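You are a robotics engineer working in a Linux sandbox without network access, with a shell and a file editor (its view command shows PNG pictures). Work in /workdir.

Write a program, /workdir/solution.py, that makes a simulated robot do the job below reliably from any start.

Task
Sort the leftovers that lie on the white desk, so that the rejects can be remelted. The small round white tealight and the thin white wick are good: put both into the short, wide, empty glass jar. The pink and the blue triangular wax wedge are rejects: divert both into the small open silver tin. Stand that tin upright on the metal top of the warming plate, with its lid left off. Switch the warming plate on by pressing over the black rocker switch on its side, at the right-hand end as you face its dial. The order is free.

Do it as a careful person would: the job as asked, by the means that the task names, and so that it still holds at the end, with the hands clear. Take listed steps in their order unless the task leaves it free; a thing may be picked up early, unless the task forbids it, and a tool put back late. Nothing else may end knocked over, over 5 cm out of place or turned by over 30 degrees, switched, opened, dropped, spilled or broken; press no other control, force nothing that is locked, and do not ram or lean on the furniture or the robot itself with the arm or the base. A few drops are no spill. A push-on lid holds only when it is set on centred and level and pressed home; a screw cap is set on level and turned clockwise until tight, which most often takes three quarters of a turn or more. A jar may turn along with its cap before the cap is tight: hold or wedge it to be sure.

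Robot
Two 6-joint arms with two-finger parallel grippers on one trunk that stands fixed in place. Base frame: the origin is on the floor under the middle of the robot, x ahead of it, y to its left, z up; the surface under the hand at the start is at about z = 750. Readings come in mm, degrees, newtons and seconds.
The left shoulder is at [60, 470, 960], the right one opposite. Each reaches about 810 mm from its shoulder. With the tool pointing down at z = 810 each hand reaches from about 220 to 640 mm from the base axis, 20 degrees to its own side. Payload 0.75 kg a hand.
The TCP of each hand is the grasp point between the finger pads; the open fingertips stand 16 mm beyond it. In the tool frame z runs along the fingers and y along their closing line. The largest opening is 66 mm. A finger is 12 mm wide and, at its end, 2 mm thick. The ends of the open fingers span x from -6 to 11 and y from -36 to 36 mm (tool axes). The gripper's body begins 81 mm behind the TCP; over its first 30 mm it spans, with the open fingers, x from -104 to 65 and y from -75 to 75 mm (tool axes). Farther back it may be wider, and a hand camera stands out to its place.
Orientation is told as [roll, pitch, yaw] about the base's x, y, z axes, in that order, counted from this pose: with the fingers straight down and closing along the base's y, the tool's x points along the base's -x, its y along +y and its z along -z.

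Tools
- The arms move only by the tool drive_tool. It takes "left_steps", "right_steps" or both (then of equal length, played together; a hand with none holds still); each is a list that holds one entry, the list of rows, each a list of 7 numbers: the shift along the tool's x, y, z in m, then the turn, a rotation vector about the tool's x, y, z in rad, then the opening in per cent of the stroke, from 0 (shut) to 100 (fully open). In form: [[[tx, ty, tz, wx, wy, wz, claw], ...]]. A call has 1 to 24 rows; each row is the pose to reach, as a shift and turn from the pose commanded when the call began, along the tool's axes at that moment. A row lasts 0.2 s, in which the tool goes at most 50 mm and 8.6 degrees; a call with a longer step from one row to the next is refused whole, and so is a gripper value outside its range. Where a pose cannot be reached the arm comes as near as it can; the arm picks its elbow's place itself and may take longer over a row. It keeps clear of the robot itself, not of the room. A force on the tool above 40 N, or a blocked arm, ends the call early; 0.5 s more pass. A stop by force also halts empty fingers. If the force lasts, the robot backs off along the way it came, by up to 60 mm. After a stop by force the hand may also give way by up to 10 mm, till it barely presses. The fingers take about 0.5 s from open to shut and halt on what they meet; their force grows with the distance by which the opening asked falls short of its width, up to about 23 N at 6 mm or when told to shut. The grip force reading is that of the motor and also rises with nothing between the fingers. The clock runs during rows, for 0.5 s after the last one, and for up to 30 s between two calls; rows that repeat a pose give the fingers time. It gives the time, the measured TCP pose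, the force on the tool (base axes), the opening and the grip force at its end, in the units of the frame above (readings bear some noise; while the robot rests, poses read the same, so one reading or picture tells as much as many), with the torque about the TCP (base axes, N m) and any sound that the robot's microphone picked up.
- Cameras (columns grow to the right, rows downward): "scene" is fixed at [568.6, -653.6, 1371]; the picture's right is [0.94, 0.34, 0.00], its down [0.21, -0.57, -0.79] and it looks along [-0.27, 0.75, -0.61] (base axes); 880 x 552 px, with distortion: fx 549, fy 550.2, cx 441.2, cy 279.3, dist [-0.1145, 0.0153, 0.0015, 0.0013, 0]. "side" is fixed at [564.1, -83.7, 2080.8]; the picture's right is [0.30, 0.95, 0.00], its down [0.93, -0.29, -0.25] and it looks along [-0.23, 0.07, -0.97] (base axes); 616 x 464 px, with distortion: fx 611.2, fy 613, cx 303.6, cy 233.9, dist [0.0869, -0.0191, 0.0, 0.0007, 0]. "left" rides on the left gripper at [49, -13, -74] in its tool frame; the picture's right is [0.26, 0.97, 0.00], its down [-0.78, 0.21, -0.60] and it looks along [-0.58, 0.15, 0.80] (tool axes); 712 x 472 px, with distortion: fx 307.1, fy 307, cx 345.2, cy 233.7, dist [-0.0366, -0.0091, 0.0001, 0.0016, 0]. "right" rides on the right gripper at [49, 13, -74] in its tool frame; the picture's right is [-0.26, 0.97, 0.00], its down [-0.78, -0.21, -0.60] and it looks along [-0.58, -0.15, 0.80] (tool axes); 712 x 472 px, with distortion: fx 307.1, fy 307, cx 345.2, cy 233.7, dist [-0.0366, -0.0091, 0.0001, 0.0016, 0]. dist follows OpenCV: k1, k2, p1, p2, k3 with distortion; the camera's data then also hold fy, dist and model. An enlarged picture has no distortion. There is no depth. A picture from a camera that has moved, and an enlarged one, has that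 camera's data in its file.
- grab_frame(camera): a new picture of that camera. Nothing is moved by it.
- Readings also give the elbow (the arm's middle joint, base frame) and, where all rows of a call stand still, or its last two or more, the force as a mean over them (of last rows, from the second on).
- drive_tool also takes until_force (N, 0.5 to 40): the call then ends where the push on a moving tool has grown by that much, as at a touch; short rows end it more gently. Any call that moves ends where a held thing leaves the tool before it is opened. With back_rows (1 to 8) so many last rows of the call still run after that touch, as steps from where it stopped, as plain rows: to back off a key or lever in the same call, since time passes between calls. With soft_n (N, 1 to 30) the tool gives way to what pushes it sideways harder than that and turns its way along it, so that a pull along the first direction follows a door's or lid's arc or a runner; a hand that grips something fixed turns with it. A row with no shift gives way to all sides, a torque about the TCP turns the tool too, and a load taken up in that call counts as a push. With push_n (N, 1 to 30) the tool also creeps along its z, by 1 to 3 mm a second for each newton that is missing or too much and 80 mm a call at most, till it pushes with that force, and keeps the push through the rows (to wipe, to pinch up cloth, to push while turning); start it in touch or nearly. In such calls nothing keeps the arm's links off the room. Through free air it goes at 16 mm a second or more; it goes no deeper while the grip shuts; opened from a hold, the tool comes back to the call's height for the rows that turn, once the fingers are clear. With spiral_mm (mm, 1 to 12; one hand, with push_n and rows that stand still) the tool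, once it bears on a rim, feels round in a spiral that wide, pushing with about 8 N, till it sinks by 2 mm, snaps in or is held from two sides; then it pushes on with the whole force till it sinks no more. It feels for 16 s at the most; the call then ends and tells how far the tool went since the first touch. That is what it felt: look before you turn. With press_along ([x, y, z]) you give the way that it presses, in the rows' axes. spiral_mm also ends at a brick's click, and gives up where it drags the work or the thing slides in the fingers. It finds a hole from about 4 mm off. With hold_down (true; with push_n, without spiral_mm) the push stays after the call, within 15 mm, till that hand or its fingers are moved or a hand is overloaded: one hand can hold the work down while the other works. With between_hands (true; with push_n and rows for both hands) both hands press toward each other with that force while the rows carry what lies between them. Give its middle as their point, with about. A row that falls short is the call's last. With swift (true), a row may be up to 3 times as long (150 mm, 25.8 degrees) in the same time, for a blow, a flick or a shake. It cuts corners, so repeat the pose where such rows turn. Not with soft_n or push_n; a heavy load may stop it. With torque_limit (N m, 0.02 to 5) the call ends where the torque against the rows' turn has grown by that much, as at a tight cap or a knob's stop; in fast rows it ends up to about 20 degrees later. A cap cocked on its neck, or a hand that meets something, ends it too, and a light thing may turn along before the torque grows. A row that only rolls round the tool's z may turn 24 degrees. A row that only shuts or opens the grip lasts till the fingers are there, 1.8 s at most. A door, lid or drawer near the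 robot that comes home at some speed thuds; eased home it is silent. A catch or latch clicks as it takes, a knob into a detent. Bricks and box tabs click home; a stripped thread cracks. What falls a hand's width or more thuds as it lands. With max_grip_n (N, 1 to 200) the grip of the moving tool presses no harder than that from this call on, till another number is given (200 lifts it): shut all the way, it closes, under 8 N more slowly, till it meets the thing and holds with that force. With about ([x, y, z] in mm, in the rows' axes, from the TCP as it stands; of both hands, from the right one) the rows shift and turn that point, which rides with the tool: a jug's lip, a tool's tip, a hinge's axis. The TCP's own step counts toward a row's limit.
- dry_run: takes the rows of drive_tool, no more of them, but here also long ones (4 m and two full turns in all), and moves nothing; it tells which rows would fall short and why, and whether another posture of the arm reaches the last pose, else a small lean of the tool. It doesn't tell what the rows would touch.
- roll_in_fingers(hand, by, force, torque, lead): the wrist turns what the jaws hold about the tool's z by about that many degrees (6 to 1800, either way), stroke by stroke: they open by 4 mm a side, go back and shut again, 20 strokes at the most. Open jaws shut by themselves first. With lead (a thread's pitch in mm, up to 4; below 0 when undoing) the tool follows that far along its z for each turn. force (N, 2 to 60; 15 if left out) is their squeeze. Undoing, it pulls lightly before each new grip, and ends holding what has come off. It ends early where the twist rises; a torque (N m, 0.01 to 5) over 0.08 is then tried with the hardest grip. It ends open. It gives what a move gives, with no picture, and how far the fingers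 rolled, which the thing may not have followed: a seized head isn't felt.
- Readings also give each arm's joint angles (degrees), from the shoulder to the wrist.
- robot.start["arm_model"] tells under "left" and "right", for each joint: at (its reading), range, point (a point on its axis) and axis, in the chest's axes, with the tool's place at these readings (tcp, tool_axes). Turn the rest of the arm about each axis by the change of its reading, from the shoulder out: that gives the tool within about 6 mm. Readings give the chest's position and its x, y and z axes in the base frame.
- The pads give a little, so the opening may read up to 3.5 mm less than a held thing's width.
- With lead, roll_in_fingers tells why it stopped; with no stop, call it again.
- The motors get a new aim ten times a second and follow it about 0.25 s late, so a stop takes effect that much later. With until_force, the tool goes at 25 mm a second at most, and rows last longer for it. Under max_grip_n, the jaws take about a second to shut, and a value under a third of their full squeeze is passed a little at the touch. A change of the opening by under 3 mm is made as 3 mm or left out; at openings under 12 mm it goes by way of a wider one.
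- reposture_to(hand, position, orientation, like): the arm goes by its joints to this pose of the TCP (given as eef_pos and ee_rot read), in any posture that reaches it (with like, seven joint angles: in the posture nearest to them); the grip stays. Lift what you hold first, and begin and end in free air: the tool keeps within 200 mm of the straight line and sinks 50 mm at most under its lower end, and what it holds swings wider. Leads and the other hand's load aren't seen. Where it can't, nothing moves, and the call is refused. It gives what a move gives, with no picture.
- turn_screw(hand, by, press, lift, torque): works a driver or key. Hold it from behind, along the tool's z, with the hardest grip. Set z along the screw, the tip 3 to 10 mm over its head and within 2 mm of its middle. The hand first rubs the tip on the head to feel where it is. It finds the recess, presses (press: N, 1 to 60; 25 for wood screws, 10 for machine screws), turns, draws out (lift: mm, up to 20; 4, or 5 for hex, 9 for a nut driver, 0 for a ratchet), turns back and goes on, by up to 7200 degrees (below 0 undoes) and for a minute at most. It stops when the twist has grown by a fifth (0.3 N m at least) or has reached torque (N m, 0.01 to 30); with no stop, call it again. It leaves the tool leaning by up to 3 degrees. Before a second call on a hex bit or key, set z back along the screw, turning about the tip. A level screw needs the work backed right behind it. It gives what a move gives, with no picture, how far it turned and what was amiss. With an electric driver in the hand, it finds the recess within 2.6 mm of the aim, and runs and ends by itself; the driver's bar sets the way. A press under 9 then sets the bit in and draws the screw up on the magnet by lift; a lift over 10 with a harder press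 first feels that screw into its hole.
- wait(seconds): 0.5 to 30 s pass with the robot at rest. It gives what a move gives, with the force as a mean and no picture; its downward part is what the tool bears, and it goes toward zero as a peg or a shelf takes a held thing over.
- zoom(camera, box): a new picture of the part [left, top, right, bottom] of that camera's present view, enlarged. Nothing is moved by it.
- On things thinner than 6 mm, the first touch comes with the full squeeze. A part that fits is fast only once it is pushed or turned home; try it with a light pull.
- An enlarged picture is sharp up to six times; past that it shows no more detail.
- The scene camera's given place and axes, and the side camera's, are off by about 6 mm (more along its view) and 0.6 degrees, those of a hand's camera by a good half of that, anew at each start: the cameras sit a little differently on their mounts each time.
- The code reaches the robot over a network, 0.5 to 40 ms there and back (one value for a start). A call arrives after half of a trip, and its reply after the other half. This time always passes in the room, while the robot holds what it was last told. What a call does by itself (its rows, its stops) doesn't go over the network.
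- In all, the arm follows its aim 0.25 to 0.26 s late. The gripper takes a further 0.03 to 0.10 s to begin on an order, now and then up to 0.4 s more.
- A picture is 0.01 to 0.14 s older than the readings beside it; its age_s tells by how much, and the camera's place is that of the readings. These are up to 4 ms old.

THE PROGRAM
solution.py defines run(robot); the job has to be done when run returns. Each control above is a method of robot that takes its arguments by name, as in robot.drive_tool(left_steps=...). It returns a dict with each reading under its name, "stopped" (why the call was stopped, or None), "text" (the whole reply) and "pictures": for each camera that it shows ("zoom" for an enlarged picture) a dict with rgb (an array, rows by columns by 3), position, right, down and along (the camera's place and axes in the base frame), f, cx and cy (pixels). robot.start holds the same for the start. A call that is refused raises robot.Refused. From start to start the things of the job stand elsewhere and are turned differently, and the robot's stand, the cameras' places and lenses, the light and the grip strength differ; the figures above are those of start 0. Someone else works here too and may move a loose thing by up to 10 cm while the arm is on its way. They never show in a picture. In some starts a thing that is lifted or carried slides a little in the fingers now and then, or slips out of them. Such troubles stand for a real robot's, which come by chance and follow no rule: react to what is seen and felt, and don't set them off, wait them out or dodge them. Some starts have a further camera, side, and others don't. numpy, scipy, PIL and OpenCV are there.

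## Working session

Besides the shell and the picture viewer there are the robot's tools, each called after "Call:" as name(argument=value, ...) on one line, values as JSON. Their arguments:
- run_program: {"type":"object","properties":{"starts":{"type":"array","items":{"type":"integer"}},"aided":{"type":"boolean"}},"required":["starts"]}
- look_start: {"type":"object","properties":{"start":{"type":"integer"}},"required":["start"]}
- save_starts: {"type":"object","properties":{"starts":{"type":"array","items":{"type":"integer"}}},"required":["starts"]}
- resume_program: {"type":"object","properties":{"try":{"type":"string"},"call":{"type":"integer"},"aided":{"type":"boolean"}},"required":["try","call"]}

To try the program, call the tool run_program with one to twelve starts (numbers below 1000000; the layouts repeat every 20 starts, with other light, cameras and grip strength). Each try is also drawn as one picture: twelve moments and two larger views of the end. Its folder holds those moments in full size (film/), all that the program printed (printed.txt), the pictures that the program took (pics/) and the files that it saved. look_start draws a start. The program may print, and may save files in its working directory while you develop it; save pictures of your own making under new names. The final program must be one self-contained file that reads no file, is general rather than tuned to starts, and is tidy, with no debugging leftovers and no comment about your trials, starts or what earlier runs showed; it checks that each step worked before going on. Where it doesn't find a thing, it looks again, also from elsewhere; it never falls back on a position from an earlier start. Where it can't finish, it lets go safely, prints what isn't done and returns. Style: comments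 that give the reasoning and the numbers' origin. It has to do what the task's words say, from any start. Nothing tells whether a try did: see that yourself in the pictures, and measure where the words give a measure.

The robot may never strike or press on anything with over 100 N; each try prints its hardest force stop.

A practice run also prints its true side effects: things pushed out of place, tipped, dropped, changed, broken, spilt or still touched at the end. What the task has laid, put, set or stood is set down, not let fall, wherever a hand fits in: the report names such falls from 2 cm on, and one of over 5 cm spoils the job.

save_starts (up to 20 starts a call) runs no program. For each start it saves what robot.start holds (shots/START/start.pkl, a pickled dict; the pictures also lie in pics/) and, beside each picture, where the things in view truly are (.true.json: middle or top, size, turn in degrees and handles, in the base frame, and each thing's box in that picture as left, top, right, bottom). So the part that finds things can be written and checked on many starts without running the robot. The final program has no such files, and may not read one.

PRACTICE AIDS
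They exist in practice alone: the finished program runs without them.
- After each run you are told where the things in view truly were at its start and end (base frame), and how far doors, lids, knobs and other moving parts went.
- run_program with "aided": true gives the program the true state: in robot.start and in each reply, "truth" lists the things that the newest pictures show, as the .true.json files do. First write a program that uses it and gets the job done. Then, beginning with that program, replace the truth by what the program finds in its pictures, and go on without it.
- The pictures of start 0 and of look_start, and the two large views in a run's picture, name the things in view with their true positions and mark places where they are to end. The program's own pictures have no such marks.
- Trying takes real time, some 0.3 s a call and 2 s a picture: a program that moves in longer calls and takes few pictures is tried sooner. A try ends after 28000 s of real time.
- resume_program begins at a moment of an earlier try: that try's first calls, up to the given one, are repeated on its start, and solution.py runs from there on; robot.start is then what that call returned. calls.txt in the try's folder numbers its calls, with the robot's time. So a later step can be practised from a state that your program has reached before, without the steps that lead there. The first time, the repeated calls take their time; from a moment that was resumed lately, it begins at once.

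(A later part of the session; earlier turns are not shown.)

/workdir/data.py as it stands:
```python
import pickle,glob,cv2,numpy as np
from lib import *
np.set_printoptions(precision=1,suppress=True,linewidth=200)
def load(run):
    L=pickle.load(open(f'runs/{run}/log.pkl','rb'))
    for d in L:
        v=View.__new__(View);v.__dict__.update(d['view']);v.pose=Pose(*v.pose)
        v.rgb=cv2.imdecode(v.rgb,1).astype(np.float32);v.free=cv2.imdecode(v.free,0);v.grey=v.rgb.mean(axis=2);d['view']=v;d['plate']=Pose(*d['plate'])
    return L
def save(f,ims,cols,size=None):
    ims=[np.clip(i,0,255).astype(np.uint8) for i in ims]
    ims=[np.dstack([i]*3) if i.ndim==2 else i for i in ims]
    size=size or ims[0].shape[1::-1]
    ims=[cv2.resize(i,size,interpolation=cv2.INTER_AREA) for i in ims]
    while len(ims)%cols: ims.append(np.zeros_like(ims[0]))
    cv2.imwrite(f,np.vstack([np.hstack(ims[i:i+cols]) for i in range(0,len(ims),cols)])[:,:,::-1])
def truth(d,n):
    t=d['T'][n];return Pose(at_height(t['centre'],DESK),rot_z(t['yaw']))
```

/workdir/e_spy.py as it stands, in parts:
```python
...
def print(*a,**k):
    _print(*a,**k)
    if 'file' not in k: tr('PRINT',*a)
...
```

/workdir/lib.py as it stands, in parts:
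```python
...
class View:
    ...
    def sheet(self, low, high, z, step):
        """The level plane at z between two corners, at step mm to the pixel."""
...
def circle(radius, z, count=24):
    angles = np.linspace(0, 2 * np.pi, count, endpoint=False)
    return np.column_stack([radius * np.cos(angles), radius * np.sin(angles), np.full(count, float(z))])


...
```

Call:
run_program(starts=[40,41,42,43,44,47,48,53], aided=true)

```text
start 40: the program ran to its end; ended at 1075 s after 831 calls; force stops 0; side effects: none; picture: runs/023_start40/film.png
truly, at the start (base frame, mm): tealight middle [469.0, -263.0, 758.0], turned 18.0 degrees; empty candle jar middle [261.0, -263.0, 794.0], turned -127.0 degrees; waxed wick middle [369.0, -97.0, 758.0], turned 71.0 degrees; wax wedge middle [228.0, 14.0, 753.0], turned 103.0 degrees; candle tin middle [311.0, 115.0, 775.0], turned 10.0 degrees; wax wedge middle [397.0, 288.0, 753.0], turned 59.0 degrees; warming plate top [537.0, 159.0, 862.0], turned -82.0 degrees; warming plate switch middle [568.0, 6.0, 806.0], turned to -0.0 degrees (shut 0.0, open 24.0); warming plate dial middle [452.0, 125.0, 795.0], turned to 0.0 degrees (shut 0.0, open 210.0); warming plate middle [541.0, 151.0, 806.0], turned -82.0 degrees; candle tin lid middle [550.0, -320.0, 755.0], turned -90.0 degrees; heat gun middle [500.0, 452.0, 774.0], turned -103.0 degrees
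truly, at the end (base frame, mm): tealight middle [258.0, -265.0, 765.0], turned 33.0 degrees; empty candle jar middle [261.0, -263.0, 794.0], turned -127.0 degrees; waxed wick middle [259.0, -266.0, 806.0], turned -134.0 degrees; wax wedge middle [345.0, 66.0, 770.0], turned 65.0 degrees; candle tin middle [539.0, 157.0, 887.0], turned -46.0 degrees; wax wedge middle [547.0, 159.0, 869.0], turned -48.0 degrees; warming plate top [537.0, 159.0, 862.0], turned -82.0 degrees; warming plate switch middle [568.0, 6.0, 806.0], turned to 24.0 degrees (shut 0.0, open 24.0); heat gun switch middle [508.0, 491.0, 803.0], turned to -0.0 degrees (shut 0.0, open 24.0); heat gun middle [500.0, 452.0, 774.0], turned -103.0 degrees; heat gun cord middle [548.0, 701.0, 947.0]; wax wedge middle [261.0, 720.0, 753.0], turned 50.0 degrees; candle tin lid middle [550.0, -320.0, 755.0], turned -90.0 degrees; wax wedge middle [214.0, 726.0, 753.0], turned -75.0 degrees; wax wedge middle [303.0, 755.0, 753.0], turned -80.0 degrees; wax wedge middle [243.0, 760.0, 753.0], turned 110.0 degrees
truly, parts that move: warming plate switch turns from 0 (shut) to 24 (open) degrees: -0 at the start, -0 to 24 on the way, 24 at the end; warming plate dial turns from 0 (shut) to 210 (open) degrees: 0 at the start, 0 to 0 on the way, 0 at the end; heat gun switch turns from 0 (shut) to 24 (open) degrees: -0 at the start, -0 to -0 on the way, -0 at the end; front box flap turns from 0 (shut) to 200 (open) degrees: 181.1 at the start, 181.1 to 181.1 on the way, 181.1 at the end; tare key slides from 0 (shut) to 2 (open) mm: -0 at the start, -0 to -0 on the way, -0 at the end; left box flap turns from 0 (shut) to 200 (open) degrees: 158.1 at the start, 158.1 to 158.1 on the way, 158.1 at the end
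pink wedge: the left arm stopped: stopped in row 1 (left hand): the held thing left the tool; the commanded pose is now the measured one
pink wedge: the pink wedge is not to be seen
pink wedge: the pink wedge is not to be seen
pink wedge: the pink wedge is not to be seen
pink wedge: the pink wedge is not to be seen
pink wedge: the pink wedge is not to be seen
pink wedge: the pink wedge is not to be seen
pink wedge: the pink wedge is not to be seen
pink wedge: the pink wedge is not to be seen
Not done: pink wedge

start 41: the program ran to its end; ended at 330 s after 205 calls; force stops 0; side effects: none; picture: runs/023_start41/film.png
truly, at the start (base frame, mm): tealight middle [570.0, -72.0, 758.0], turned 163.0 degrees; empty candle jar middle [277.0, -270.0, 794.0], turned -78.0 degrees; waxed wick middle [253.0, -117.0, 758.0], turned -4.0 degrees; wax wedge middle [264.0, -2.0, 753.0], turned -171.0 degrees; candle tin middle [332.0, 112.0, 775.0], turned 127.0 degrees; wax wedge middle [294.0, 203.0, 753.0], turned -79.0 degrees; warming plate top [537.0, 159.0, 862.0], turned -82.0 degrees; warming plate switch middle [568.0, 5.0, 806.0], turned to -0.0 degrees (shut 0.0, open 24.0); warming plate dial middle [452.0, 125.0, 795.0], turned to 0.0 degrees (shut 0.0, open 210.0); warming plate middle [541.0, 151.0, 806.0], turned -82.0 degrees; heat gun middle [500.0, 452.0, 774.0], turned -103.0 degrees
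truly, at the end (base frame, mm): tealight middle [282.0, -264.0, 765.0], turned 177.0 degrees; empty candle jar middle [277.0, -270.0, 794.0], turned -78.0 degrees; waxed wick middle [266.0, -279.0, 821.0], turned -135.0 degrees; wax wedge middle [536.0, 161.0, 869.0], turned -119.0 degrees; candle tin middle [537.0, 161.0, 887.0], turned 68.0 degrees; wax wedge middle [539.0, 162.0, 875.0], turned -119.0 degrees; warming plate top [537.0, 159.0, 862.0], turned -82.0 degrees; warming plate switch middle [568.0, 5.0, 806.0], turned to 24.0 degrees (shut 0.0, open 24.0); heat gun switch middle [508.0, 490.0, 803.0], turned to -0.0 degrees (shut 0.0, open 24.0); heat gun middle [500.0, 452.0, 774.0], turned -103.0 degrees; heat gun cord middle [548.0, 701.0, 947.0]; candle tin lid middle [550.0, -320.0, 755.0], turned -90.0 degrees; wax wedge middle [261.0, 720.0, 753.0], turned 50.0 degrees; wax wedge middle [214.0, 726.0, 753.0], turned -75.0 degrees; wax wedge middle [303.0, 755.0, 753.0], turned -80.0 degrees; wax wedge middle [243.0, 760.0, 753.0], turned 110.0 degrees
truly, parts that move: warming plate switch turns from 0 (shut) to 24 (open) degrees: -0 at the start, -0 to 24 on the way, 24 at the end; warming plate dial turns from 0 (shut) to 210 (open) degrees: 0 at the start, 0 to 0 on the way, 0 at the end; heat gun switch turns from 0 (shut) to 24 (open) degrees: -0 at the start, -0 to -0 on the way, -0 at the end; front box flap turns from 0 (shut) to 200 (open) degrees: 181.1 at the start, 181.1 to 181.1 on the way, 181.1 at the end; tare key slides from 0 (shut) to 2 (open) mm: -0 at the start, -0 to -0 on the way, -0 at the end; left box flap turns from 0 (shut) to 200 (open) degrees: 158.1 at the start, 158.1 to 158.1 on the way, 158.1 at the end
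All done.

start 42: the program ran to its end; ended at 359 s after 223 calls; force stops 0; side effects: none; picture: runs/023_start42/film.png
truly, at the start (base frame, mm): tealight middle [476.0, -278.0, 758.0], turned 103.0 degrees; empty candle jar middle [354.0, -305.0, 794.0], turned 157.0 degrees; waxed wick middle [222.0, -224.0, 758.0], turned -91.0 degrees; wax wedge middle [282.0, 77.0, 753.0], turned -171.0 degrees; candle tin middle [213.0, 27.0, 775.0], turned 167.0 degrees; wax wedge middle [322.0, 157.0, 753.0], turned -133.0 degrees; warming plate top [487.0, 109.0, 862.0], turned -82.0 degrees; warming plate switch middle [518.0, -44.0, 806.0], turned to -0.0 degrees (shut 0.0, open 24.0); warming plate dial middle [402.0, 75.0, 795.0], turned to 0.0 degrees (shut 0.0, open 210.0); candle tin lid middle [500.0, -370.0, 755.0], turned -90.0 degrees; warming plate middle [491.0, 101.0, 806.0], turned -82.0 degrees
truly, at the end (base frame, mm): tealight middle [353.0, -308.0, 765.0], turned 103.0 degrees; empty candle jar middle [354.0, -305.0, 794.0], turned 157.0 degrees; waxed wick middle [348.0, -308.0, 804.0], turned 169.0 degrees; wax wedge middle [487.0, 111.0, 869.0], turned 74.0 degrees; candle tin middle [487.0, 110.0, 887.0], turned -120.0 degrees; wax wedge middle [486.0, 106.0, 875.0], turned 49.0 degrees; warming plate top [487.0, 109.0, 862.0], turned -82.0 degrees; warming plate switch middle [518.0, -44.0, 806.0], turned to 24.0 degrees (shut 0.0, open 24.0); heat gun switch middle [458.0, 441.0, 803.0], turned to -0.0 degrees (shut 0.0, open 24.0); heat gun cord middle [498.0, 651.0, 947.0]; heat gun middle [450.0, 402.0, 774.0], turned -103.0 degrees; candle tin lid middle [500.0, -370.0, 755.0], turned -90.0 degrees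; wax wedge middle [211.0, 670.0, 753.0], turned 50.0 degrees; wax wedge middle [253.0, 705.0, 753.0], turned -80.0 degrees; wax wedge middle [164.0, 676.0, 753.0], turned -75.0 degrees; wax wedge middle [193.0, 710.0, 753.0], turned 110.0 degrees
truly, parts that move: warming plate switch turns from 0 (shut) to 24 (open) degrees: -0 at the start, -0 to 24 on the way, 24 at the end; warming plate dial turns from 0 (shut) to 210 (open) degrees: 0 at the start, 0 to 0 on the way, 0 at the end; heat gun switch turns from 0 (shut) to 24 (open) degrees: -0 at the start, -0 to -0 on the way, -0 at the end; front box flap turns from 0 (shut) to 200 (open) degrees: 181.1 at the start, 181.1 to 181.1 on the way, 181.1 at the end; tare key slides from 0 (shut) to 2 (open) mm: -0 at the start, -0 to -0 on the way, -0 at the end; left box flap turns from 0 (shut) to 200 (open) degrees: 158.1 at the start, 158.1 to 158.1 on the way, 158.1 at the end
All done.

start 43: the program ran to its end; ended at 338 s after 209 calls; force stops 0; side effects: none; picture: runs/023_start43/film.png
truly, at the start (base frame, mm): tealight middle [540.0, -200.0, 758.0], turned -40.0 degrees; empty candle jar middle [269.0, -332.0, 794.0], turned 47.0 degrees; waxed wick middle [234.0, -66.0, 758.0], turned 61.0 degrees; wax wedge middle [326.0, 93.0, 753.0], turned 176.0 degrees; candle tin middle [242.0, 113.0, 775.0], turned -35.0 degrees; wax wedge middle [215.0, 282.0, 753.0], turned 173.0 degrees; warming plate top [487.0, 159.0, 862.0], turned -82.0 degrees; warming plate switch middle [518.0, 5.0, 806.0], turned to -0.0 degrees (shut 0.0, open 24.0); warming plate dial middle [402.0, 125.0, 795.0], turned to 0.0 degrees (shut 0.0, open 210.0); warming plate middle [491.0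, 151.0, 806.0], turned -82.0 degrees; heat gun middle [450.0, 452.0, 774.0], turned -103.0 degrees; heat gun switch middle [458.0, 490.0, 803.0], turned to -0.0 degrees (shut 0.0, open 24.0); candle tin lid middle [500.0, -320.0, 755.0], turned -90.0 degrees
truly, at the end (base frame, mm): tealight middle [265.0, -335.0, 765.0], turned -69.0 degrees; empty candle jar middle [269.0, -332.0, 794.0], turned 47.0 degrees; waxed wick middle [252.0, -336.0, 823.0], turned -167.0 degrees; wax wedge middle [489.0, 161.0, 869.0], turned 177.0 degrees; candle tin middle [488.0, 160.0, 887.0], turned -7.0 degrees; wax wedge middle [489.0, 161.0, 875.0], turned -78.0 degrees; warming plate top [487.0, 159.0, 862.0], turned -82.0 degrees; warming plate switch middle [518.0, 5.0, 806.0], turned to 24.0 degrees (shut 0.0, open 24.0); heat gun switch middle [458.0, 490.0, 803.0], turned to -0.0 degrees (shut 0.0, open 24.0); heat gun middle [450.0, 452.0, 774.0], turned -103.0 degrees; heat gun cord middle [498.0, 701.0, 947.0]; candle tin lid middle [500.0, -320.0, 755.0], turned -90.0 degrees; wax wedge middle [211.0, 720.0, 753.0], turned 50.0 degrees; wax wedge middle [253.0, 755.0, 753.0], turned -80.0 degrees; wax wedge middle [164.0, 726.0, 753.0], turned -75.0 degrees; warming plate middle [491.0, 151.0, 806.0], turned -82.0 degrees
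truly, parts that move: warming plate switch turns from 0 (shut) to 24 (open) degrees: -0 at the start, -0 to 24 on the way, 24 at the end; warming plate dial turns from 0 (shut) to 210 (open) degrees: 0 at the start, 0 to 0 on the way, 0 at the end; heat gun switch turns from 0 (shut) to 24 (open) degrees: -0 at the start, -0 to -0 on the way, -0 at the end; front box flap turns from 0 (shut) to 200 (open) degrees: 181.1 at the start, 181.1 to 181.1 on the way, 181.1 at the end; tare key slides from 0 (shut) to 2 (open) mm: -0 at the start, -0 to -0 on the way, -0 at the end; left box flap turns from 0 (shut) to 200 (open) degrees: 158.1 at the start, 158.1 to 158.1 on the way, 158.1 at the end
All done.

start 44: the program ran to its end; ended at 372 s after 230 calls; force stops 0; side effects: none; picture: runs/023_start44/film.png
truly, at the start (base frame, mm): tealight middle [433.0, -256.0, 758.0], turned -115.0 degrees; empty candle jar middle [308.0, -186.0, 794.0], turned -109.0 degrees; waxed wick middle [227.0, -106.0, 758.0], turned -100.0 degrees; wax wedge middle [303.0, -2.0, 753.0], turned 157.0 degrees; candle tin middle [348.0, 121.0, 775.0], turned -26.0 degrees; wax wedge middle [343.0, 218.0, 753.0], turned 26.0 degrees; warming plate top [537.0, 159.0, 862.0], turned -82.0 degrees; warming plate switch middle [568.0, 6.0, 806.0], turned to -0.0 degrees (shut 0.0, open 24.0); warming plate dial middle [452.0, 125.0, 795.0], turned to 0.0 degrees (shut 0.0, open 210.0); warming plate middle [541.0, 151.0, 806.0], turned -82.0 degrees; candle tin lid middle [550.0, -320.0, 755.0], turned -90.0 degrees
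truly, at the end (base frame, mm): tealight middle [305.0, -188.0, 765.0], turned -100.0 degrees; empty candle jar middle [308.0, -186.0, 794.0], turned -109.0 degrees; waxed wick middle [304.0, -189.0, 805.0], turned -179.0 degrees; wax wedge middle [535.0, 159.0, 869.0], turned 146.0 degrees; candle tin middle [535.0, 158.0, 887.0], turned -1.0 degrees; wax wedge middle [528.0, 157.0, 875.0], turned 76.0 degrees; warming plate top [537.0, 159.0, 862.0], turned -82.0 degrees; warming plate switch middle [568.0, 6.0, 806.0], turned to 24.0 degrees (shut 0.0, open 24.0); heat gun switch middle [508.0, 491.0, 803.0], turned to -0.0 degrees (shut 0.0, open 24.0); heat gun middle [500.0, 452.0, 774.0], turned -103.0 degrees; heat gun cord middle [548.0, 701.0, 947.0]; wax wedge middle [261.0, 720.0, 753.0], turned 50.0 degrees; candle tin lid middle [550.0, -320.0, 755.0], turned -90.0 degrees; wax wedge middle [214.0, 726.0, 753.0], turned -75.0 degrees; wax wedge middle [303.0, 755.0, 753.0], turned -80.0 degrees; wax wedge middle [243.0, 760.0, 753.0], turned 110.0 degrees
truly, parts that move: warming plate switch turns from 0 (shut) to 24 (open) degrees: -0 at the start, -0 to 24 on the way, 24 at the end; warming plate dial turns from 0 (shut) to 210 (open) degrees: 0 at the start, 0 to 0 on the way, 0 at the end; heat gun switch turns from 0 (shut) to 24 (open) degrees: -0 at the start, -0 to -0 on the way, -0 at the end; front box flap turns from 0 (shut) to 200 (open) degrees: 181.1 at the start, 181.1 to 181.1 on the way, 181.1 at the end; tare key slides from 0 (shut) to 2 (open) mm: -0 at the start, -0 to -0 on the way, -0 at the end; left box flap turns from 0 (shut) to 200 (open) degrees: 158.1 at the start, 158.1 to 158.1 on the way, 158.1 at the end
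All done.

start 47: the program ran to its end; ended at 373 s after 229 calls; force stops 0; side effects: none; picture: runs/023_start47/film.png
truly, at the start (base frame, mm): tealight middle [467.0, -137.0, 758.0], turned -57.0 degrees; empty candle jar middle [223.0, -192.0, 794.0], turned -90.0 degrees; waxed wick middle [278.0, -126.0, 757.0], turned 79.0 degrees; wax wedge middle [267.0, -13.0, 753.0], turned 173.0 degrees; candle tin middle [306.0, 86.0, 775.0], turned 176.0 degrees; wax wedge middle [350.0, 329.0, 753.0], turned -52.0 degrees; warming plate top [537.0, 159.0, 862.0], turned -82.0 degrees; warming plate switch middle [568.0, 5.0, 806.0], turned to -0.0 degrees (shut 0.0, open 24.0); warming plate dial middle [452.0, 125.0, 795.0], turned to 0.0 degrees (shut 0.0, open 210.0); warming plate middle [541.0, 151.0, 806.0], turned -82.0 degrees; heat gun middle [500.0, 452.0, 774.0], turned -103.0 degrees
truly, at the end (base frame, mm): tealight middle [220.0, -195.0, 765.0], turned -72.0 degrees; empty candle jar middle [223.0, -192.0, 794.0], turned -90.0 degrees; waxed wick middle [220.0, -197.0, 805.0], turned -96.0 degrees; wax wedge middle [532.0, 159.0, 869.0], turned 60.0 degrees; candle tin middle [533.0, 159.0, 887.0], turned 118.0 degrees; wax wedge middle [537.0, 158.0, 875.0], turned 76.0 degrees; warming plate top [537.0, 159.0, 862.0], turned -82.0 degrees; warming plate switch middle [568.0, 5.0, 806.0], turned to 24.0 degrees (shut 0.0, open 24.0); heat gun switch middle [508.0, 490.0, 803.0], turned to -0.0 degrees (shut 0.0, open 24.0); heat gun middle [500.0, 452.0, 774.0], turned -103.0 degrees; heat gun cord middle [548.0, 701.0, 947.0]; wax wedge middle [261.0, 720.0, 753.0], turned 50.0 degrees; candle tin lid middle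 [550.0, -320.0, 755.0], turned -90.0 degrees; wax wedge middle [214.0, 726.0, 753.0], turned -75.0 degrees; wax wedge middle [303.0, 755.0, 753.0], turned -80.0 degrees; wax wedge middle [243.0, 760.0, 753.0], turned 110.0 degrees
truly, parts that move: warming plate switch turns from 0 (shut) to 24 (open) degrees: -0 at the start, -0 to 24 on the way, 24 at the end; warming plate dial turns from 0 (shut) to 210 (open) degrees: 0 at the start, 0 to 0 on the way, 0 at the end; heat gun switch turns from 0 (shut) to 24 (open) degrees: -0 at the start, -0 to -0 on the way, -0 at the end; front box flap turns from 0 (shut) to 200 (open) degrees: 181.1 at the start, 181.1 to 181.1 on the way, 181.1 at the end; tare key slides from 0 (shut) to 2 (open) mm: -0 at the start, -0 to -0 on the way, -0 at the end; left box flap turns from 0 (shut) to 200 (open) degrees: 158.1 at the start, 158.1 to 158.1 on the way, 158.1 at the end
All done.

start 48: the program ran to its end; ended at 392 s after 248 calls; force stops 0; side effects: none; picture: runs/023_start48/film.png
truly, at the start (base frame, mm): tealight middle [515.0, -130.0, 758.0], turned 29.0 degrees; empty candle jar middle [355.0, -364.0, 794.0], turned -40.0 degrees; waxed wick middle [423.0, -143.0, 758.0], turned 17.0 degrees; wax wedge middle [221.0, -54.0, 753.0], turned -108.0 degrees; candle tin middle [261.0, 43.0, 775.0], turned -22.0 degrees; wax wedge middle [255.0, 176.0, 753.0], turned -57.0 degrees; warming plate top [537.0, 109.0, 862.0], turned -82.0 degrees; warming plate switch middle [568.0, -45.0, 806.0], turned to -0.0 degrees (shut 0.0, open 24.0); warming plate dial middle [452.0, 75.0, 795.0], turned to 0.0 degrees (shut 0.0, open 210.0); warming plate middle [541.0, 101.0, 806.0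], turned -82.0 degrees
truly, at the end (base frame, mm): tealight middle [357.0, -366.0, 765.0], turned 14.0 degrees; empty candle jar middle [355.0, -365.0, 794.0], turned -40.0 degrees; waxed wick middle [353.0, -368.0, 807.0], turned -135.0 degrees; wax wedge middle [533.0, 101.0, 869.0], turned -173.0 degrees; candle tin middle [536.0, 107.0, 887.0], turned 35.0 degrees; wax wedge middle [537.0, 108.0, 875.0], turned -16.0 degrees; warming plate top [537.0, 109.0, 862.0], turned -82.0 degrees; warming plate switch middle [568.0, -45.0, 806.0], turned to 24.0 degrees (shut 0.0, open 24.0); heat gun switch middle [508.0, 440.0, 803.0], turned to -0.0 degrees (shut 0.0, open 24.0); heat gun cord middle [548.0, 651.0, 947.0]; heat gun middle [500.0, 402.0, 774.0], turned -103.0 degrees; wax wedge middle [261.0, 670.0, 753.0], turned 50.0 degrees; wax wedge middle [303.0, 705.0, 753.0], turned -80.0 degrees; wax wedge middle [214.0, 676.0, 753.0], turned -75.0 degrees; candle tin lid middle [550.0, -370.0, 755.0], turned -90.0 degrees; wax wedge middle [243.0, 710.0, 753.0], turned 110.0 degrees
truly, parts that move: warming plate switch turns from 0 (shut) to 24 (open) degrees: -0 at the start, -0 to 24 on the way, 24 at the end; warming plate dial turns from 0 (shut) to 210 (open) degrees: 0 at the start, 0 to 0 on the way, 0 at the end; heat gun switch turns from 0 (shut) to 24 (open) degrees: -0 at the start, -0 to -0 on the way, -0 at the end; front box flap turns from 0 (shut) to 200 (open) degrees: 181.1 at the start, 181.1 to 181.1 on the way, 181.1 at the end; tare key slides from 0 (shut) to 2 (open) mm: -0 at the start, -0 to -0 on the way, -0 at the end
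All done.

start 53: the program ran to its end; ended at 332 s after 202 calls; force stops 0; side effects: none; picture: runs/023_start53/film.png
truly, at the start (base frame, mm): tealight middle [580.0, -228.0, 758.0], turned -136.0 degrees; empty candle jar middle [269.0, -302.0, 794.0], turned -163.0 degrees; waxed wick middle [270.0, -125.0, 758.0], turned 94.0 degrees; wax wedge middle [341.0, -68.0, 753.0], turned -122.0 degrees; candle tin middle [273.0, 120.0, 775.0], turned -60.0 degrees; wax wedge middle [304.0, 249.0, 753.0], turned -1.0 degrees; warming plate top [537.0, 159.0, 862.0], turned -82.0 degrees; warming plate switch middle [568.0, 6.0, 806.0], turned to -0.0 degrees (shut 0.0, open 24.0); warming plate dial middle [452.0, 125.0, 795.0], turned to 0.0 degrees (shut 0.0, open 210.0); warming plate middle [541.0, 151.0, 806.0], turned -82.0 degrees
truly, at the end (base frame, mm): tealight middle [270.0, -302.0, 765.0], turned -121.0 degrees; empty candle jar middle [269.0, -302.0, 794.0], turned -162.0 degrees; waxed wick middle [257.0, -309.0, 821.0], turned -151.0 degrees; wax wedge middle [535.0, 158.0, 869.0], turned 13.0 degrees; candle tin middle [538.0, 158.0, 887.0], turned 58.0 degrees; wax wedge middle [536.0, 158.0, 875.0], turned -121.0 degrees; warming plate top [537.0, 159.0, 862.0], turned -82.0 degrees; warming plate switch middle [568.0, 6.0, 806.0], turned to 24.0 degrees (shut 0.0, open 24.0); heat gun switch middle [508.0, 491.0, 803.0], turned to -0.0 degrees (shut 0.0, open 24.0); heat gun middle [500.0, 452.0, 774.0], turned -103.0 degrees; heat gun cord middle [548.0, 701.0, 947.0]; wax wedge middle [261.0, 720.0, 753.0], turned 50.0 degrees; candle tin lid middle [550.0, -320.0, 755.0], turned -90.0 degrees; warming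 plate dial middle [452.0, 125.0, 795.0], turned to 0.0 degrees (shut 0.0, open 210.0); warming plate middle [541.0, 151.0, 806.0], turned -82.0 degrees
truly, parts that move: warming plate switch turns from 0 (shut) to 24 (open) degrees: -0 at the start, -0 to 24 on the way, 24 at the end; warming plate dial turns from 0 (shut) to 210 (open) degrees: 0 at the start, 0 to 0 on the way, 0 at the end; heat gun switch turns from 0 (shut) to 24 (open) degrees: -0 at the start, -0 to -0 on the way, -0 at the end; front box flap turns from 0 (shut) to 200 (open) degrees: 181.1 at the start, 181.1 to 181.1 on the way, 181.1 at the end; tare key slides from 0 (shut) to 2 (open) mm: -0 at the start, -0 to -0 on the way, -0 at the end; left box flap turns from 0 (shut) to 200 (open) degrees: 158.1 at the start, 158.1 to 158.1 on the way, 158.1 at the end
All done.
```

```bash
cd /workdir; head -60 runs/023_start40/trace.txt | cut -c1-250
```

```text
   71 survey 58 jar[ 259. -265.] e[-1.6 -1.9] tin[307. 113.] e[-3.7 -2.1] lid[ 547. -321.] e[-2.7 -0.9] teal[ 468. -265.] e[-0.9 -1.7] pink[225.  12.]102° e[-3.4 -1.9]-1° blue[392. 286.]60° e[-4.7 -2.2]1° wick[ 366. -100.]71° e[-3.  -2.9]0°
   71 plan 58 tealight right lean 0 w 38 56 tilt 0 None
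   97  spot 60 True teal[ 468. -264.] e[-1.4 -0.6]
   99  spot 62 True teal[ 468. -264.] e[-0.9 -1.1]
  104  hold 36.4 [ 3.6  0.  27.3] 120
  104  picked 65 36.4
  108  hold 36.4 [ 3.6  0.  27.3] 120
  108  spot 67 True jar[ 259. -265.] e[-2.  -2.4]
  111  spot 71 True jar[ 259. -266.] e[-1.7 -2.5]
  114  letgo 72 36.4 lean 1 low 802.9
  120  spot 77 True jar[ 259. -265.] e[-2.  -2.5]
  120 arrived tealight True [258.0, -265.0, 765.0] 0
  120 plan 77 wick right lean 5 w 2.5 20.5 tilt 0 None
  131  spot 80 True wick[366. -96.]69° e[-2.8  0.9]-2°
  134  spot 82 True wick[366. -95.]70° e[-2.6  2. ]-1°
  144  hold 1.4 [-24.2   0.   19.5] -90
  144  picked 90 1.4
  151  hold 1.4 [-24.2   0.   19.5] -90
  151  spot 93 True jar[ 260. -265.] e[-1.5 -2. ]
  159  letgo 98 1.4 lean 45 low 792.6
  167  spot 103 True jar[ 259. -265.] e[-2.1 -2.5]
  167 arrived wick True [259.0, -266.0, 806.0] 53
  167 plan 103 pink wedge left lean 10 w 34.5 52.5 tilt 0 None
  182  spot 107 True pink[225.  11.]105° e[-3.1 -3.3]2°
  186  spot 109 True pink[225.  10.]105° e[-2.7 -3.6]2°
  198  hold 33.6 [-8.5  6.2 19.6] 163
  198  picked 118 33.6
  206   call 120 stopped in row 1 (left hand): the held thing left the tool; the commanded pose is now the measured one []
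  206 PRINT pink wedge: the left arm stopped: stopped in row 1 (left hand): the held thing left the tool; the commanded pose is now the measured one
  206 RECOVER 120 [array([310.1, 110. , 878.6]), array([ 331.5, -471.5, 1027.4])] [0.0, 66.0]
  208  letgo 121 0.0 lean 0 low 855.7
  235 survey 153 jar[ 260. -265.] e[-1.5 -2. ] tin[307. 113.] e[-3.6 -2.2] lid[ 548. -321.] e[-2.5 -0.6] blue[392. 286.]60° e[-4.7 -2. ]1°
  253  spot 155 True tin[308. 111.] e[-3.  -3.6]
  253 arrived pink wedge False [345.0, 66.0, 770.0] 90
  277 survey 183 jar[ 259. -265.] e[-1.7 -2. ] tin[307. 113.] e[-3.6 -2.1] lid[ 547. -321.] e[-2.5 -0.8] blue[392. 286.]60° e[-4.7 -2.1]1°
  310 survey 205 jar[ 260. -265.] e[-1.4 -1.9] tin[308. 113.] e[-3.5 -2. ] lid[ 547. -321.] e[-3. -1.] blue[392. 287.]60° e[-4.6 -1.3]1°
  310 PRINT pink wedge: the pink wedge is not to be seen
  310 RECOVER 205 [array([ 330.2,  468.8, 1030.7]), array([ 496.4, -159.5,  991.5])] [65.8, 66.0]
  344 survey 233 jar[ 260. -265.] e[-1.4 -2.1] tin[307. 113.] e[-3.5 -2.1] lid[ 548. -321.] e[-1.9 -0.7] blue[392. 286.]60° e[-4.7 -2.3]1°
  362  spot 235 True tin[308. 111.] e[-3.  -3.7]
  362 arrived pink wedge False [345.0, 66.0, 770.0] 90
  385 survey 263 jar[ 259. -265.] e[-1.6 -2. ] tin[307. 113.] e[-3.7 -2.2] lid[ 548. -321.] e[-2.  -0.6] blue[392. 286.]60° e[-4.9 -2. ]1°
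  416 survey 285 jar[ 260. -265.] e[-1.4 -1.9] tin[308. 113.] e[-3.4 -2. ] lid[ 547. -321.] e[-3. -1.] blue[393. 287.]60° e[-4.  -1.2]1°
  416 PRINT pink wedge: the pink wedge is not to be seen
  416 RECOVER 285 [array([ 329.1,  469. , 1030.8]), array([ 497.3, -158.3,  993.8])] [65.8, 66.0]
  416 plan 285 blue wedge left lean 10 w 34.5 52.5 tilt 0 None
  435  spot 288 True blue[392. 287.]60° e[-4.7 -1.2]1°
  439  spot 290 True blue[392. 287.]60° e[-4.6 -1.3]1°
  450  hold 33.6 [13.6  6.6 15.7] 20
  450  picked 298 33.6
  456  hold 33.6 [13.6  6.6 15.7] 20
  456  spot 301 True tin[308. 113.] e[-3.1 -2.2]
  461  spot 304 True tin[307. 113.] e[-3.6 -2.4]
  463  letgo 305 33.6 lean 10 low 793.3
  469  spot 310 True tin[307. 112.] e[-3.6 -2.6]
  469 arrived blue wedge True [314.0, 122.0, 757.0] 0
  491 survey 338 jar[ 259. -265.] e[-1.5 -1.9] tin[308. 113.] e[-3.4 -2.1] lid[ 548. -321.] e[-2.1 -0.6]
  503  spot 340 True tin[308. 111.] e[-3.1 -3.5]
  503 arrived pink wedge False [345.0, 66.0, 770.0] 90
  527 survey 368 jar[ 259. -265.] e[-1.5 -2. ] tin[308. 113.] e[-3.5 -2.1] lid[ 548. -321.] e[-1.9 -0.5]
```

View /workdir/runs/023_start40/film.png

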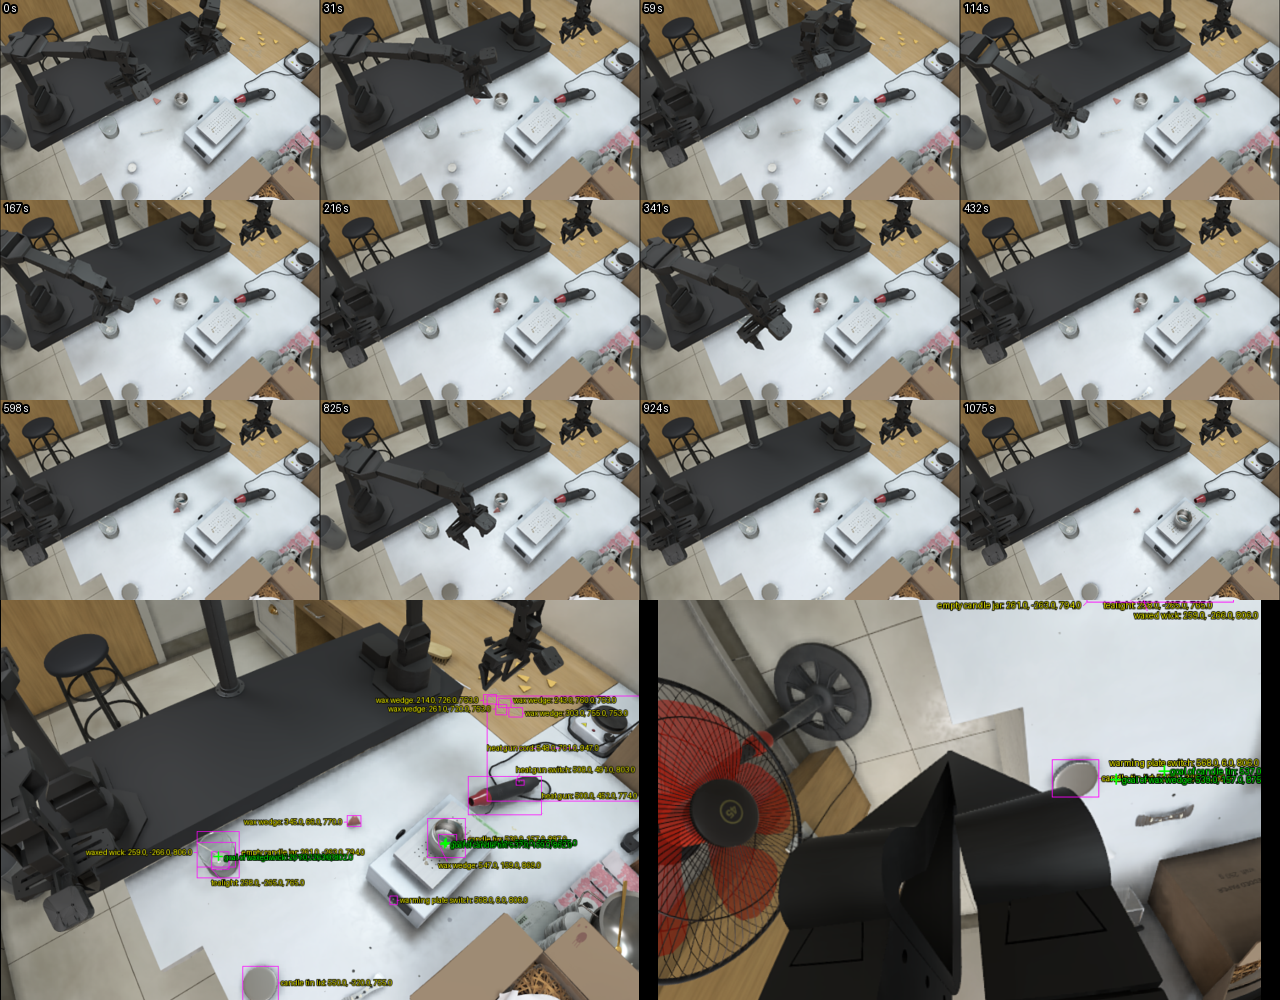

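```bash
cd /workdir && cat calls.py; python3 calls.py runs/023_start40 116 121 left | cut -c1-260; python3 - <<'E'
from data import *
C=pickle.load(open('runs/023_start40/calls.pkl','rb'))
print(C[119][2][:900])
L=[d for d in load('023_start40') if d['tag']=='survey' and 121<d['call']<=153]
ims=[]
for d in L:
    v=d['view'];P=np.array([345,66,770.])+circle(60,0,8)-[3,2,0]
    sh=v.sheet([285,6],[405,126],770,0.4)
    if sh.seen.mean()>.4: ims.append(sh.rgb)
print(len(L),len(ims));save('/tmp/m.png',ims,5)
E
```

```text
import pickle,sys,re,numpy as np
C=pickle.load(open(sys.argv[1]+'/calls.pkl','rb'))
a,b=int(sys.argv[2]),int(sys.argv[3]);side=sys.argv[4] if len(sys.argv)>4 else 'right'
for i in range(a,b):
    n,k,t,cmd=C[i]
    if n in('zoom','grab_frame'): print(i+1,n);continue
    L=[l for l in t.split('\n') if not re.match(r'(left|right)_|chest|time_s',l)]
    g=lambda key:(re.search(side+'_'+key+r': (.*)',t) or [0,''])[1]
    c=C[i+1][3][side=='right'][0][0].round(1) if i+1<len(C) and C[i+1][3] else ''
    print(i+1,n[:5],'cmd',c,'pos',g('eef_pos'),'F',g('contact_force'),'q',g('joint angles'),' | '.join(L)[:300])
117 drive cmd [241.1   2.8 823.9] pos [236.8, 12.2, 796.3] F [0.1, 0.2, -9.9] q [67.0, 41.5, 0.0, 78.5, 5.0, 63.7, -121.5] left joints allow a turn about the tool's z of: [50.0, -290.0]
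118 grab_frame
119 drive cmd [316.  103.7 896.7] pos [313.6, 104.6, 877.5] F [11.3, -16.9, -2.2] q [57.1, 23.0, 0.0, 94.0, -4.7, 61.5, -1.5] left joints allow a turn about the tool's z of: [170.0, -170.0]
120 drive cmd [314.  104.9 877.6] pos [314.0, 104.9, 877.6] F [-2.0, 3.0, -1.4] q [57.0, 23.0, 0.0, 94.0, -4.6, 61.5, -1.3] left joints allow a turn about the tool's z of: [170.0, -170.0] | stopped in row 1 (left hand): the held thing left the tool; the comman
121 wait cmd [314.  104.9 877.6] pos [314.0, 104.8, 877.7] F [-1.6, 2.0, -1.4] q [57.0, 23.0, 0.0, 94.0, -4.6, 61.6, -1.3] 
time_s: 206.5
left_eef_pos: [314.0, 104.9, 877.6]
left_ee_rot: [4.2, -1.3, -60.5]
left_contact_force: [-2.0, 3.0, -1.4]
left_mean force: [7.26, -12.13, -5.65]
left_ft_torque: [-0.19, -0.19, -0.06]
left_opening: 0.0
left_grip_force: 26.1
left_joint angles: [57.0, 23.0, 0.0, 94.0, -4.6, 61.5, -1.3]
left_elbow: [153.8, 325.9, 1213.1]
right_eef_pos: [334.6, -469.7, 1027.7]
right_ee_rot: [0.6, 0.1, -0.8]
right_contact_force: [-2.5, 0.8, -2.6]
right_mean force: [-2.44, 0.11, 0.1]
right_ft_torque: [-0.13, -0.24, 0.02]
right_opening: 66.0
right_grip_force: 0.1
right_joint angles: [-0.4, -15.4, 0.0, 112.6, 0.6, 83.0, 0.3]
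right_elbow: [38.1, -470.1, 1265.0]
left joints allow a turn about the tool's z of: [170.0, -170.0]
chest position: [-0.0, 0.1, 959.9]
chest axes: [[1.0, 0.0, 0.0], [0.0, 1.0, 0.0], [0.0, 0.0, 1.0]]
stopped in row 1 (left hand): the held thing left the tool; the commanded pose i
18 10
```

View /tmp/m.png

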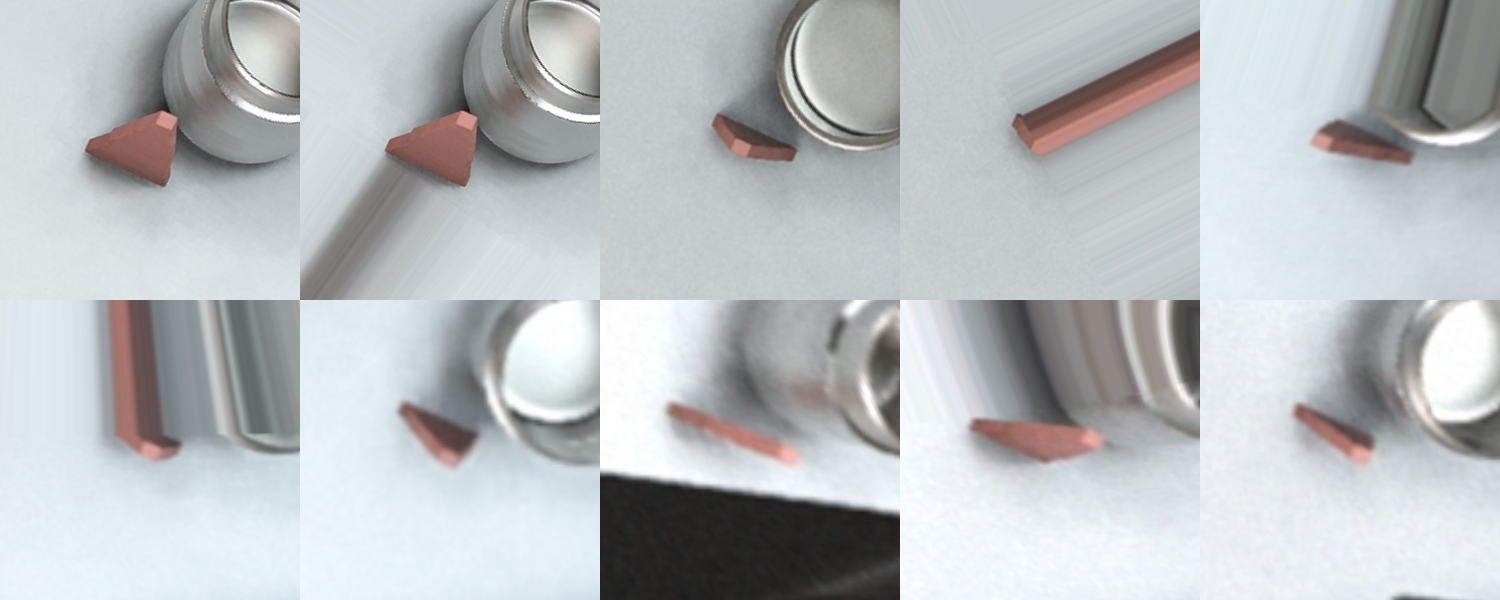

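```bash
cd /workdir && grep -B2 -A3 MOVED runs/0{17,18,19,23}_*/trace.txt | cut -c1-150 | head -50; cat src/c_view.py; grep -n "^def \|^class \|^[A-Z_]* = " src/a_geom.py; python3 - <<'E'
import pickle,re
C=pickle.load(open('runs/023_start40/calls.pkl','rb'))
print([re.search('left_opening: (.*)',c[2])[1] for c in C[113:121] if 'left_opening' in c[2]])
E
```

```text
runs/019_start32/trace.txt-  164  hold 1.4 [-20.8   0.   30.3] -90
runs/019_start32/trace.txt-  164  spot 101 True jar[ 290. -264.] e[2.9 1.5]
runs/019_start32/trace.txt:  174   MOVED jar [7. 3. 0.] [774, 73]
runs/019_start32/trace.txt-  174  letgo 106 1.4 lean 46 low 779.1
runs/019_start32/trace.txt-  180  spot 111 True jar[ 297. -262.] e[3.1 1.3]
runs/019_start32/trace.txt-  180 arrived wick True [285.0, -270.0, 819.0] 47
--
runs/023_start48/trace.txt-  123 plan 82 wick right lean 5 w 2.5 20.5 tilt 0 None
runs/023_start48/trace.txt-  130  spot 85 True wick[ 420. -144.]16° e[-3.2 -0.7]-1°
runs/023_start48/trace.txt:  133   MOVED wick [-52.  32.  -1.] [677, 112]
runs/023_start48/trace.txt-  133  spot 87 False wick lost
runs/023_start48/trace.txt-  162 survey 117 jar[ 353. -364.] e[-1.6  0.9] tin[258.  43.] e[-3.1  0.2] lid[ 549. -366.] e[-1.   3.7] pink[219. -53.]-10
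runs/023_start48/trace.txt-  162 plan 117 wick right lean 5 w 2.5 20.5 tilt 0 None

# ------------------------------------------------------------------------------------------
# Pictures
# ------------------------------------------------------------------------------------------

def given_pose(picture):
    """A camera's frame (right, down, along) as its picture tells it."""
    axes = np.column_stack([picture["right"], picture["down"], picture["along"]])
    return Pose(np.array(picture["position"], float), Rotation.from_matrix(axes).as_matrix())


def sample(image, uv):
    """An image's values at fractional pixel places; uv has any shape that ends in 2."""
    return ndimage.map_coordinates(image, [uv[..., 1], uv[..., 0]], order=1, mode="nearest")


class Sheet(NamedTuple):
    """A picture redrawn as if seen from straight above: rows run along x, columns along y."""
    rgb: np.ndarray
    seen: np.ndarray
    corner: np.ndarray
    step: float

    def xy(self, rows_and_columns):
        return self.corner + self.step * np.asarray(rows_and_columns, float)


class View:
    """A picture with its lens, the camera's pose and the pixels that show the room."""

    def __init__(self, picture, pose):
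        self.rgb = np.asarray(picture["rgb"], np.float32)
        self.grey = self.rgb.mean(axis=2)
        self.focal = np.array([picture["f"], picture.get("fy") or picture["f"]], float)
        self.centre = np.array([picture["cx"], picture["cy"]], float)
        self.dist = np.array(picture.get("dist", np.zeros(5)), float)
        self.pose = pose
        self.free = np.pad(np.ones_like(self.grey[2:-2, 2:-2], np.uint8), 2)

    def within(self, frame):
        """The same view with that frame for its room, so that sheets lie in the frame's planes."""
        view = copy.copy(self)
        view.pose = frame.inverse().then(self.pose)
        return view

    def project(self, points, pose=None):
        local = (pose or self.pose).local(points)
        # Points behind or far beside the camera are held where the lens model still rises.
        flat = np.clip(local[..., :2] / np.maximum(local[..., 2:], 1.0), -1.45, 1.45)
        x, y = flat[..., 0], flat[..., 1]
        k1, k2, p1, p2, k3 = self.dist
        r2 = x * x + y * y
        gain = 1 + r2 * (k1 + r2 * (k2 + r2 * k3))
        bent = np.stack([x * gain + 2 * p1 * x * y + p2 * (r2 + 2 * x * x),
                         y * gain + 2 * p2 * x * y + p1 * (r2 + 2 * y * y)], axis=-1)
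        return bent * self.focal + self.centre

    def hide(self, points, margin=0):
        """Mark what a convex body with these corners covers."""
        hull = cv2.convexHull(np.rint(self.project(points)).astype(np.int32))
        cv2.fillConvexPoly(self.free, hull, 0)
        if margin:
            cv2.polylines(self.free, [hull], True, 0, 2 * int(margin) + 1)

    def pixel_size(self, point):
        """The mm that one pixel covers at this point, square to the line of sight."""
        offset = self.pose.local(point)
        return float(max(offset[2], 1.0) / self.focal[0])

    def sheet(self, low, high, z, step):
        """The level plane at z between two corners, at step mm to the pixel."""
        low = np.asarray(low, float)[:2]
        size = np.ceil((np.asarray(high)[:2] - low) / step).astype(int)
        # Every fourth pixel is projected, with a border, and those between are interpolated.
        knots = 4 * np.moveaxis(np.indices(size // 4 + 3), 0, -1) - 2.5
        uv = self.project(at_height(low + step * knots, z)).astype(np.float32)
        uv = cv2.resize(uv, None, fx=4, fy=4)[4:4 + size[0], 4:4 + size[1]]
        shrink = step / self.pixel_size(at_height(low + step * size / 2, z))
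        source = cv2.GaussianBlur(self.rgb, (0, 0), 0.4 * min(shrink, 4)) if shrink > 1.3 else self.rgb
        rgb = cv2.remap(source, uv, None, cv2.INTER_LINEAR, borderMode=cv2.BORDER_REPLICATE)
        return Sheet(rgb, cv2.remap(self.free, uv, None, cv2.INTER_NEAREST) > 0, low, step)


def peaks(score, spacing, least):
    """Rows and columns of a map's local maxima above least, best first, to a part of a pixel."""
    top = (score == ndimage.maximum_filter(score, int(spacing) | 1)) & (score > least)
    top[[0, -1]] = top[:, [0, -1]] = False
    r, c = np.nonzero(top)
    order = np.argsort(-score[r, c])
    r, c = r[order], c[order]

    def vertex(before, after):
        return 0.5 * (after - before) / np.maximum(2 * score[r, c] - before - after, 1e-9)

    return np.column_stack([r + vertex(score[r - 1, c], score[r + 1, c]),
                            c + vertex(score[r, c - 1], score[r, c + 1])]), score[r, c]

16:UP = np.array([0.0, 0.0, 1.0])
17:DESK = 750.0
20:class Failed(Exception):
28:def rot_x(angle):
33:def rot_y(angle):
38:def rot_z(angle):
43:def from_rotvec(vector):
47:def to_rotvec(matrix):
51:def heading(angle):
55:def bearing(vector):
59:def unit(vector):
63:def at_height(xy, z):
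68:def apart(a, b):
73:class Pose(NamedTuple):
98:ORIGIN = Pose(np.zeros(3), np.eye(3))
99:TOOL_DOWN = np.diag([-1.0, 1.0, -1.0])      # the tool's axes at roll = pitch = yaw = 0
102:class Chain:
['52.7', '52.1', '33.6', '33.6', '33.5', '0.0', '0.0']grep: runs/018_*/trace.txt: No such file or directory
```

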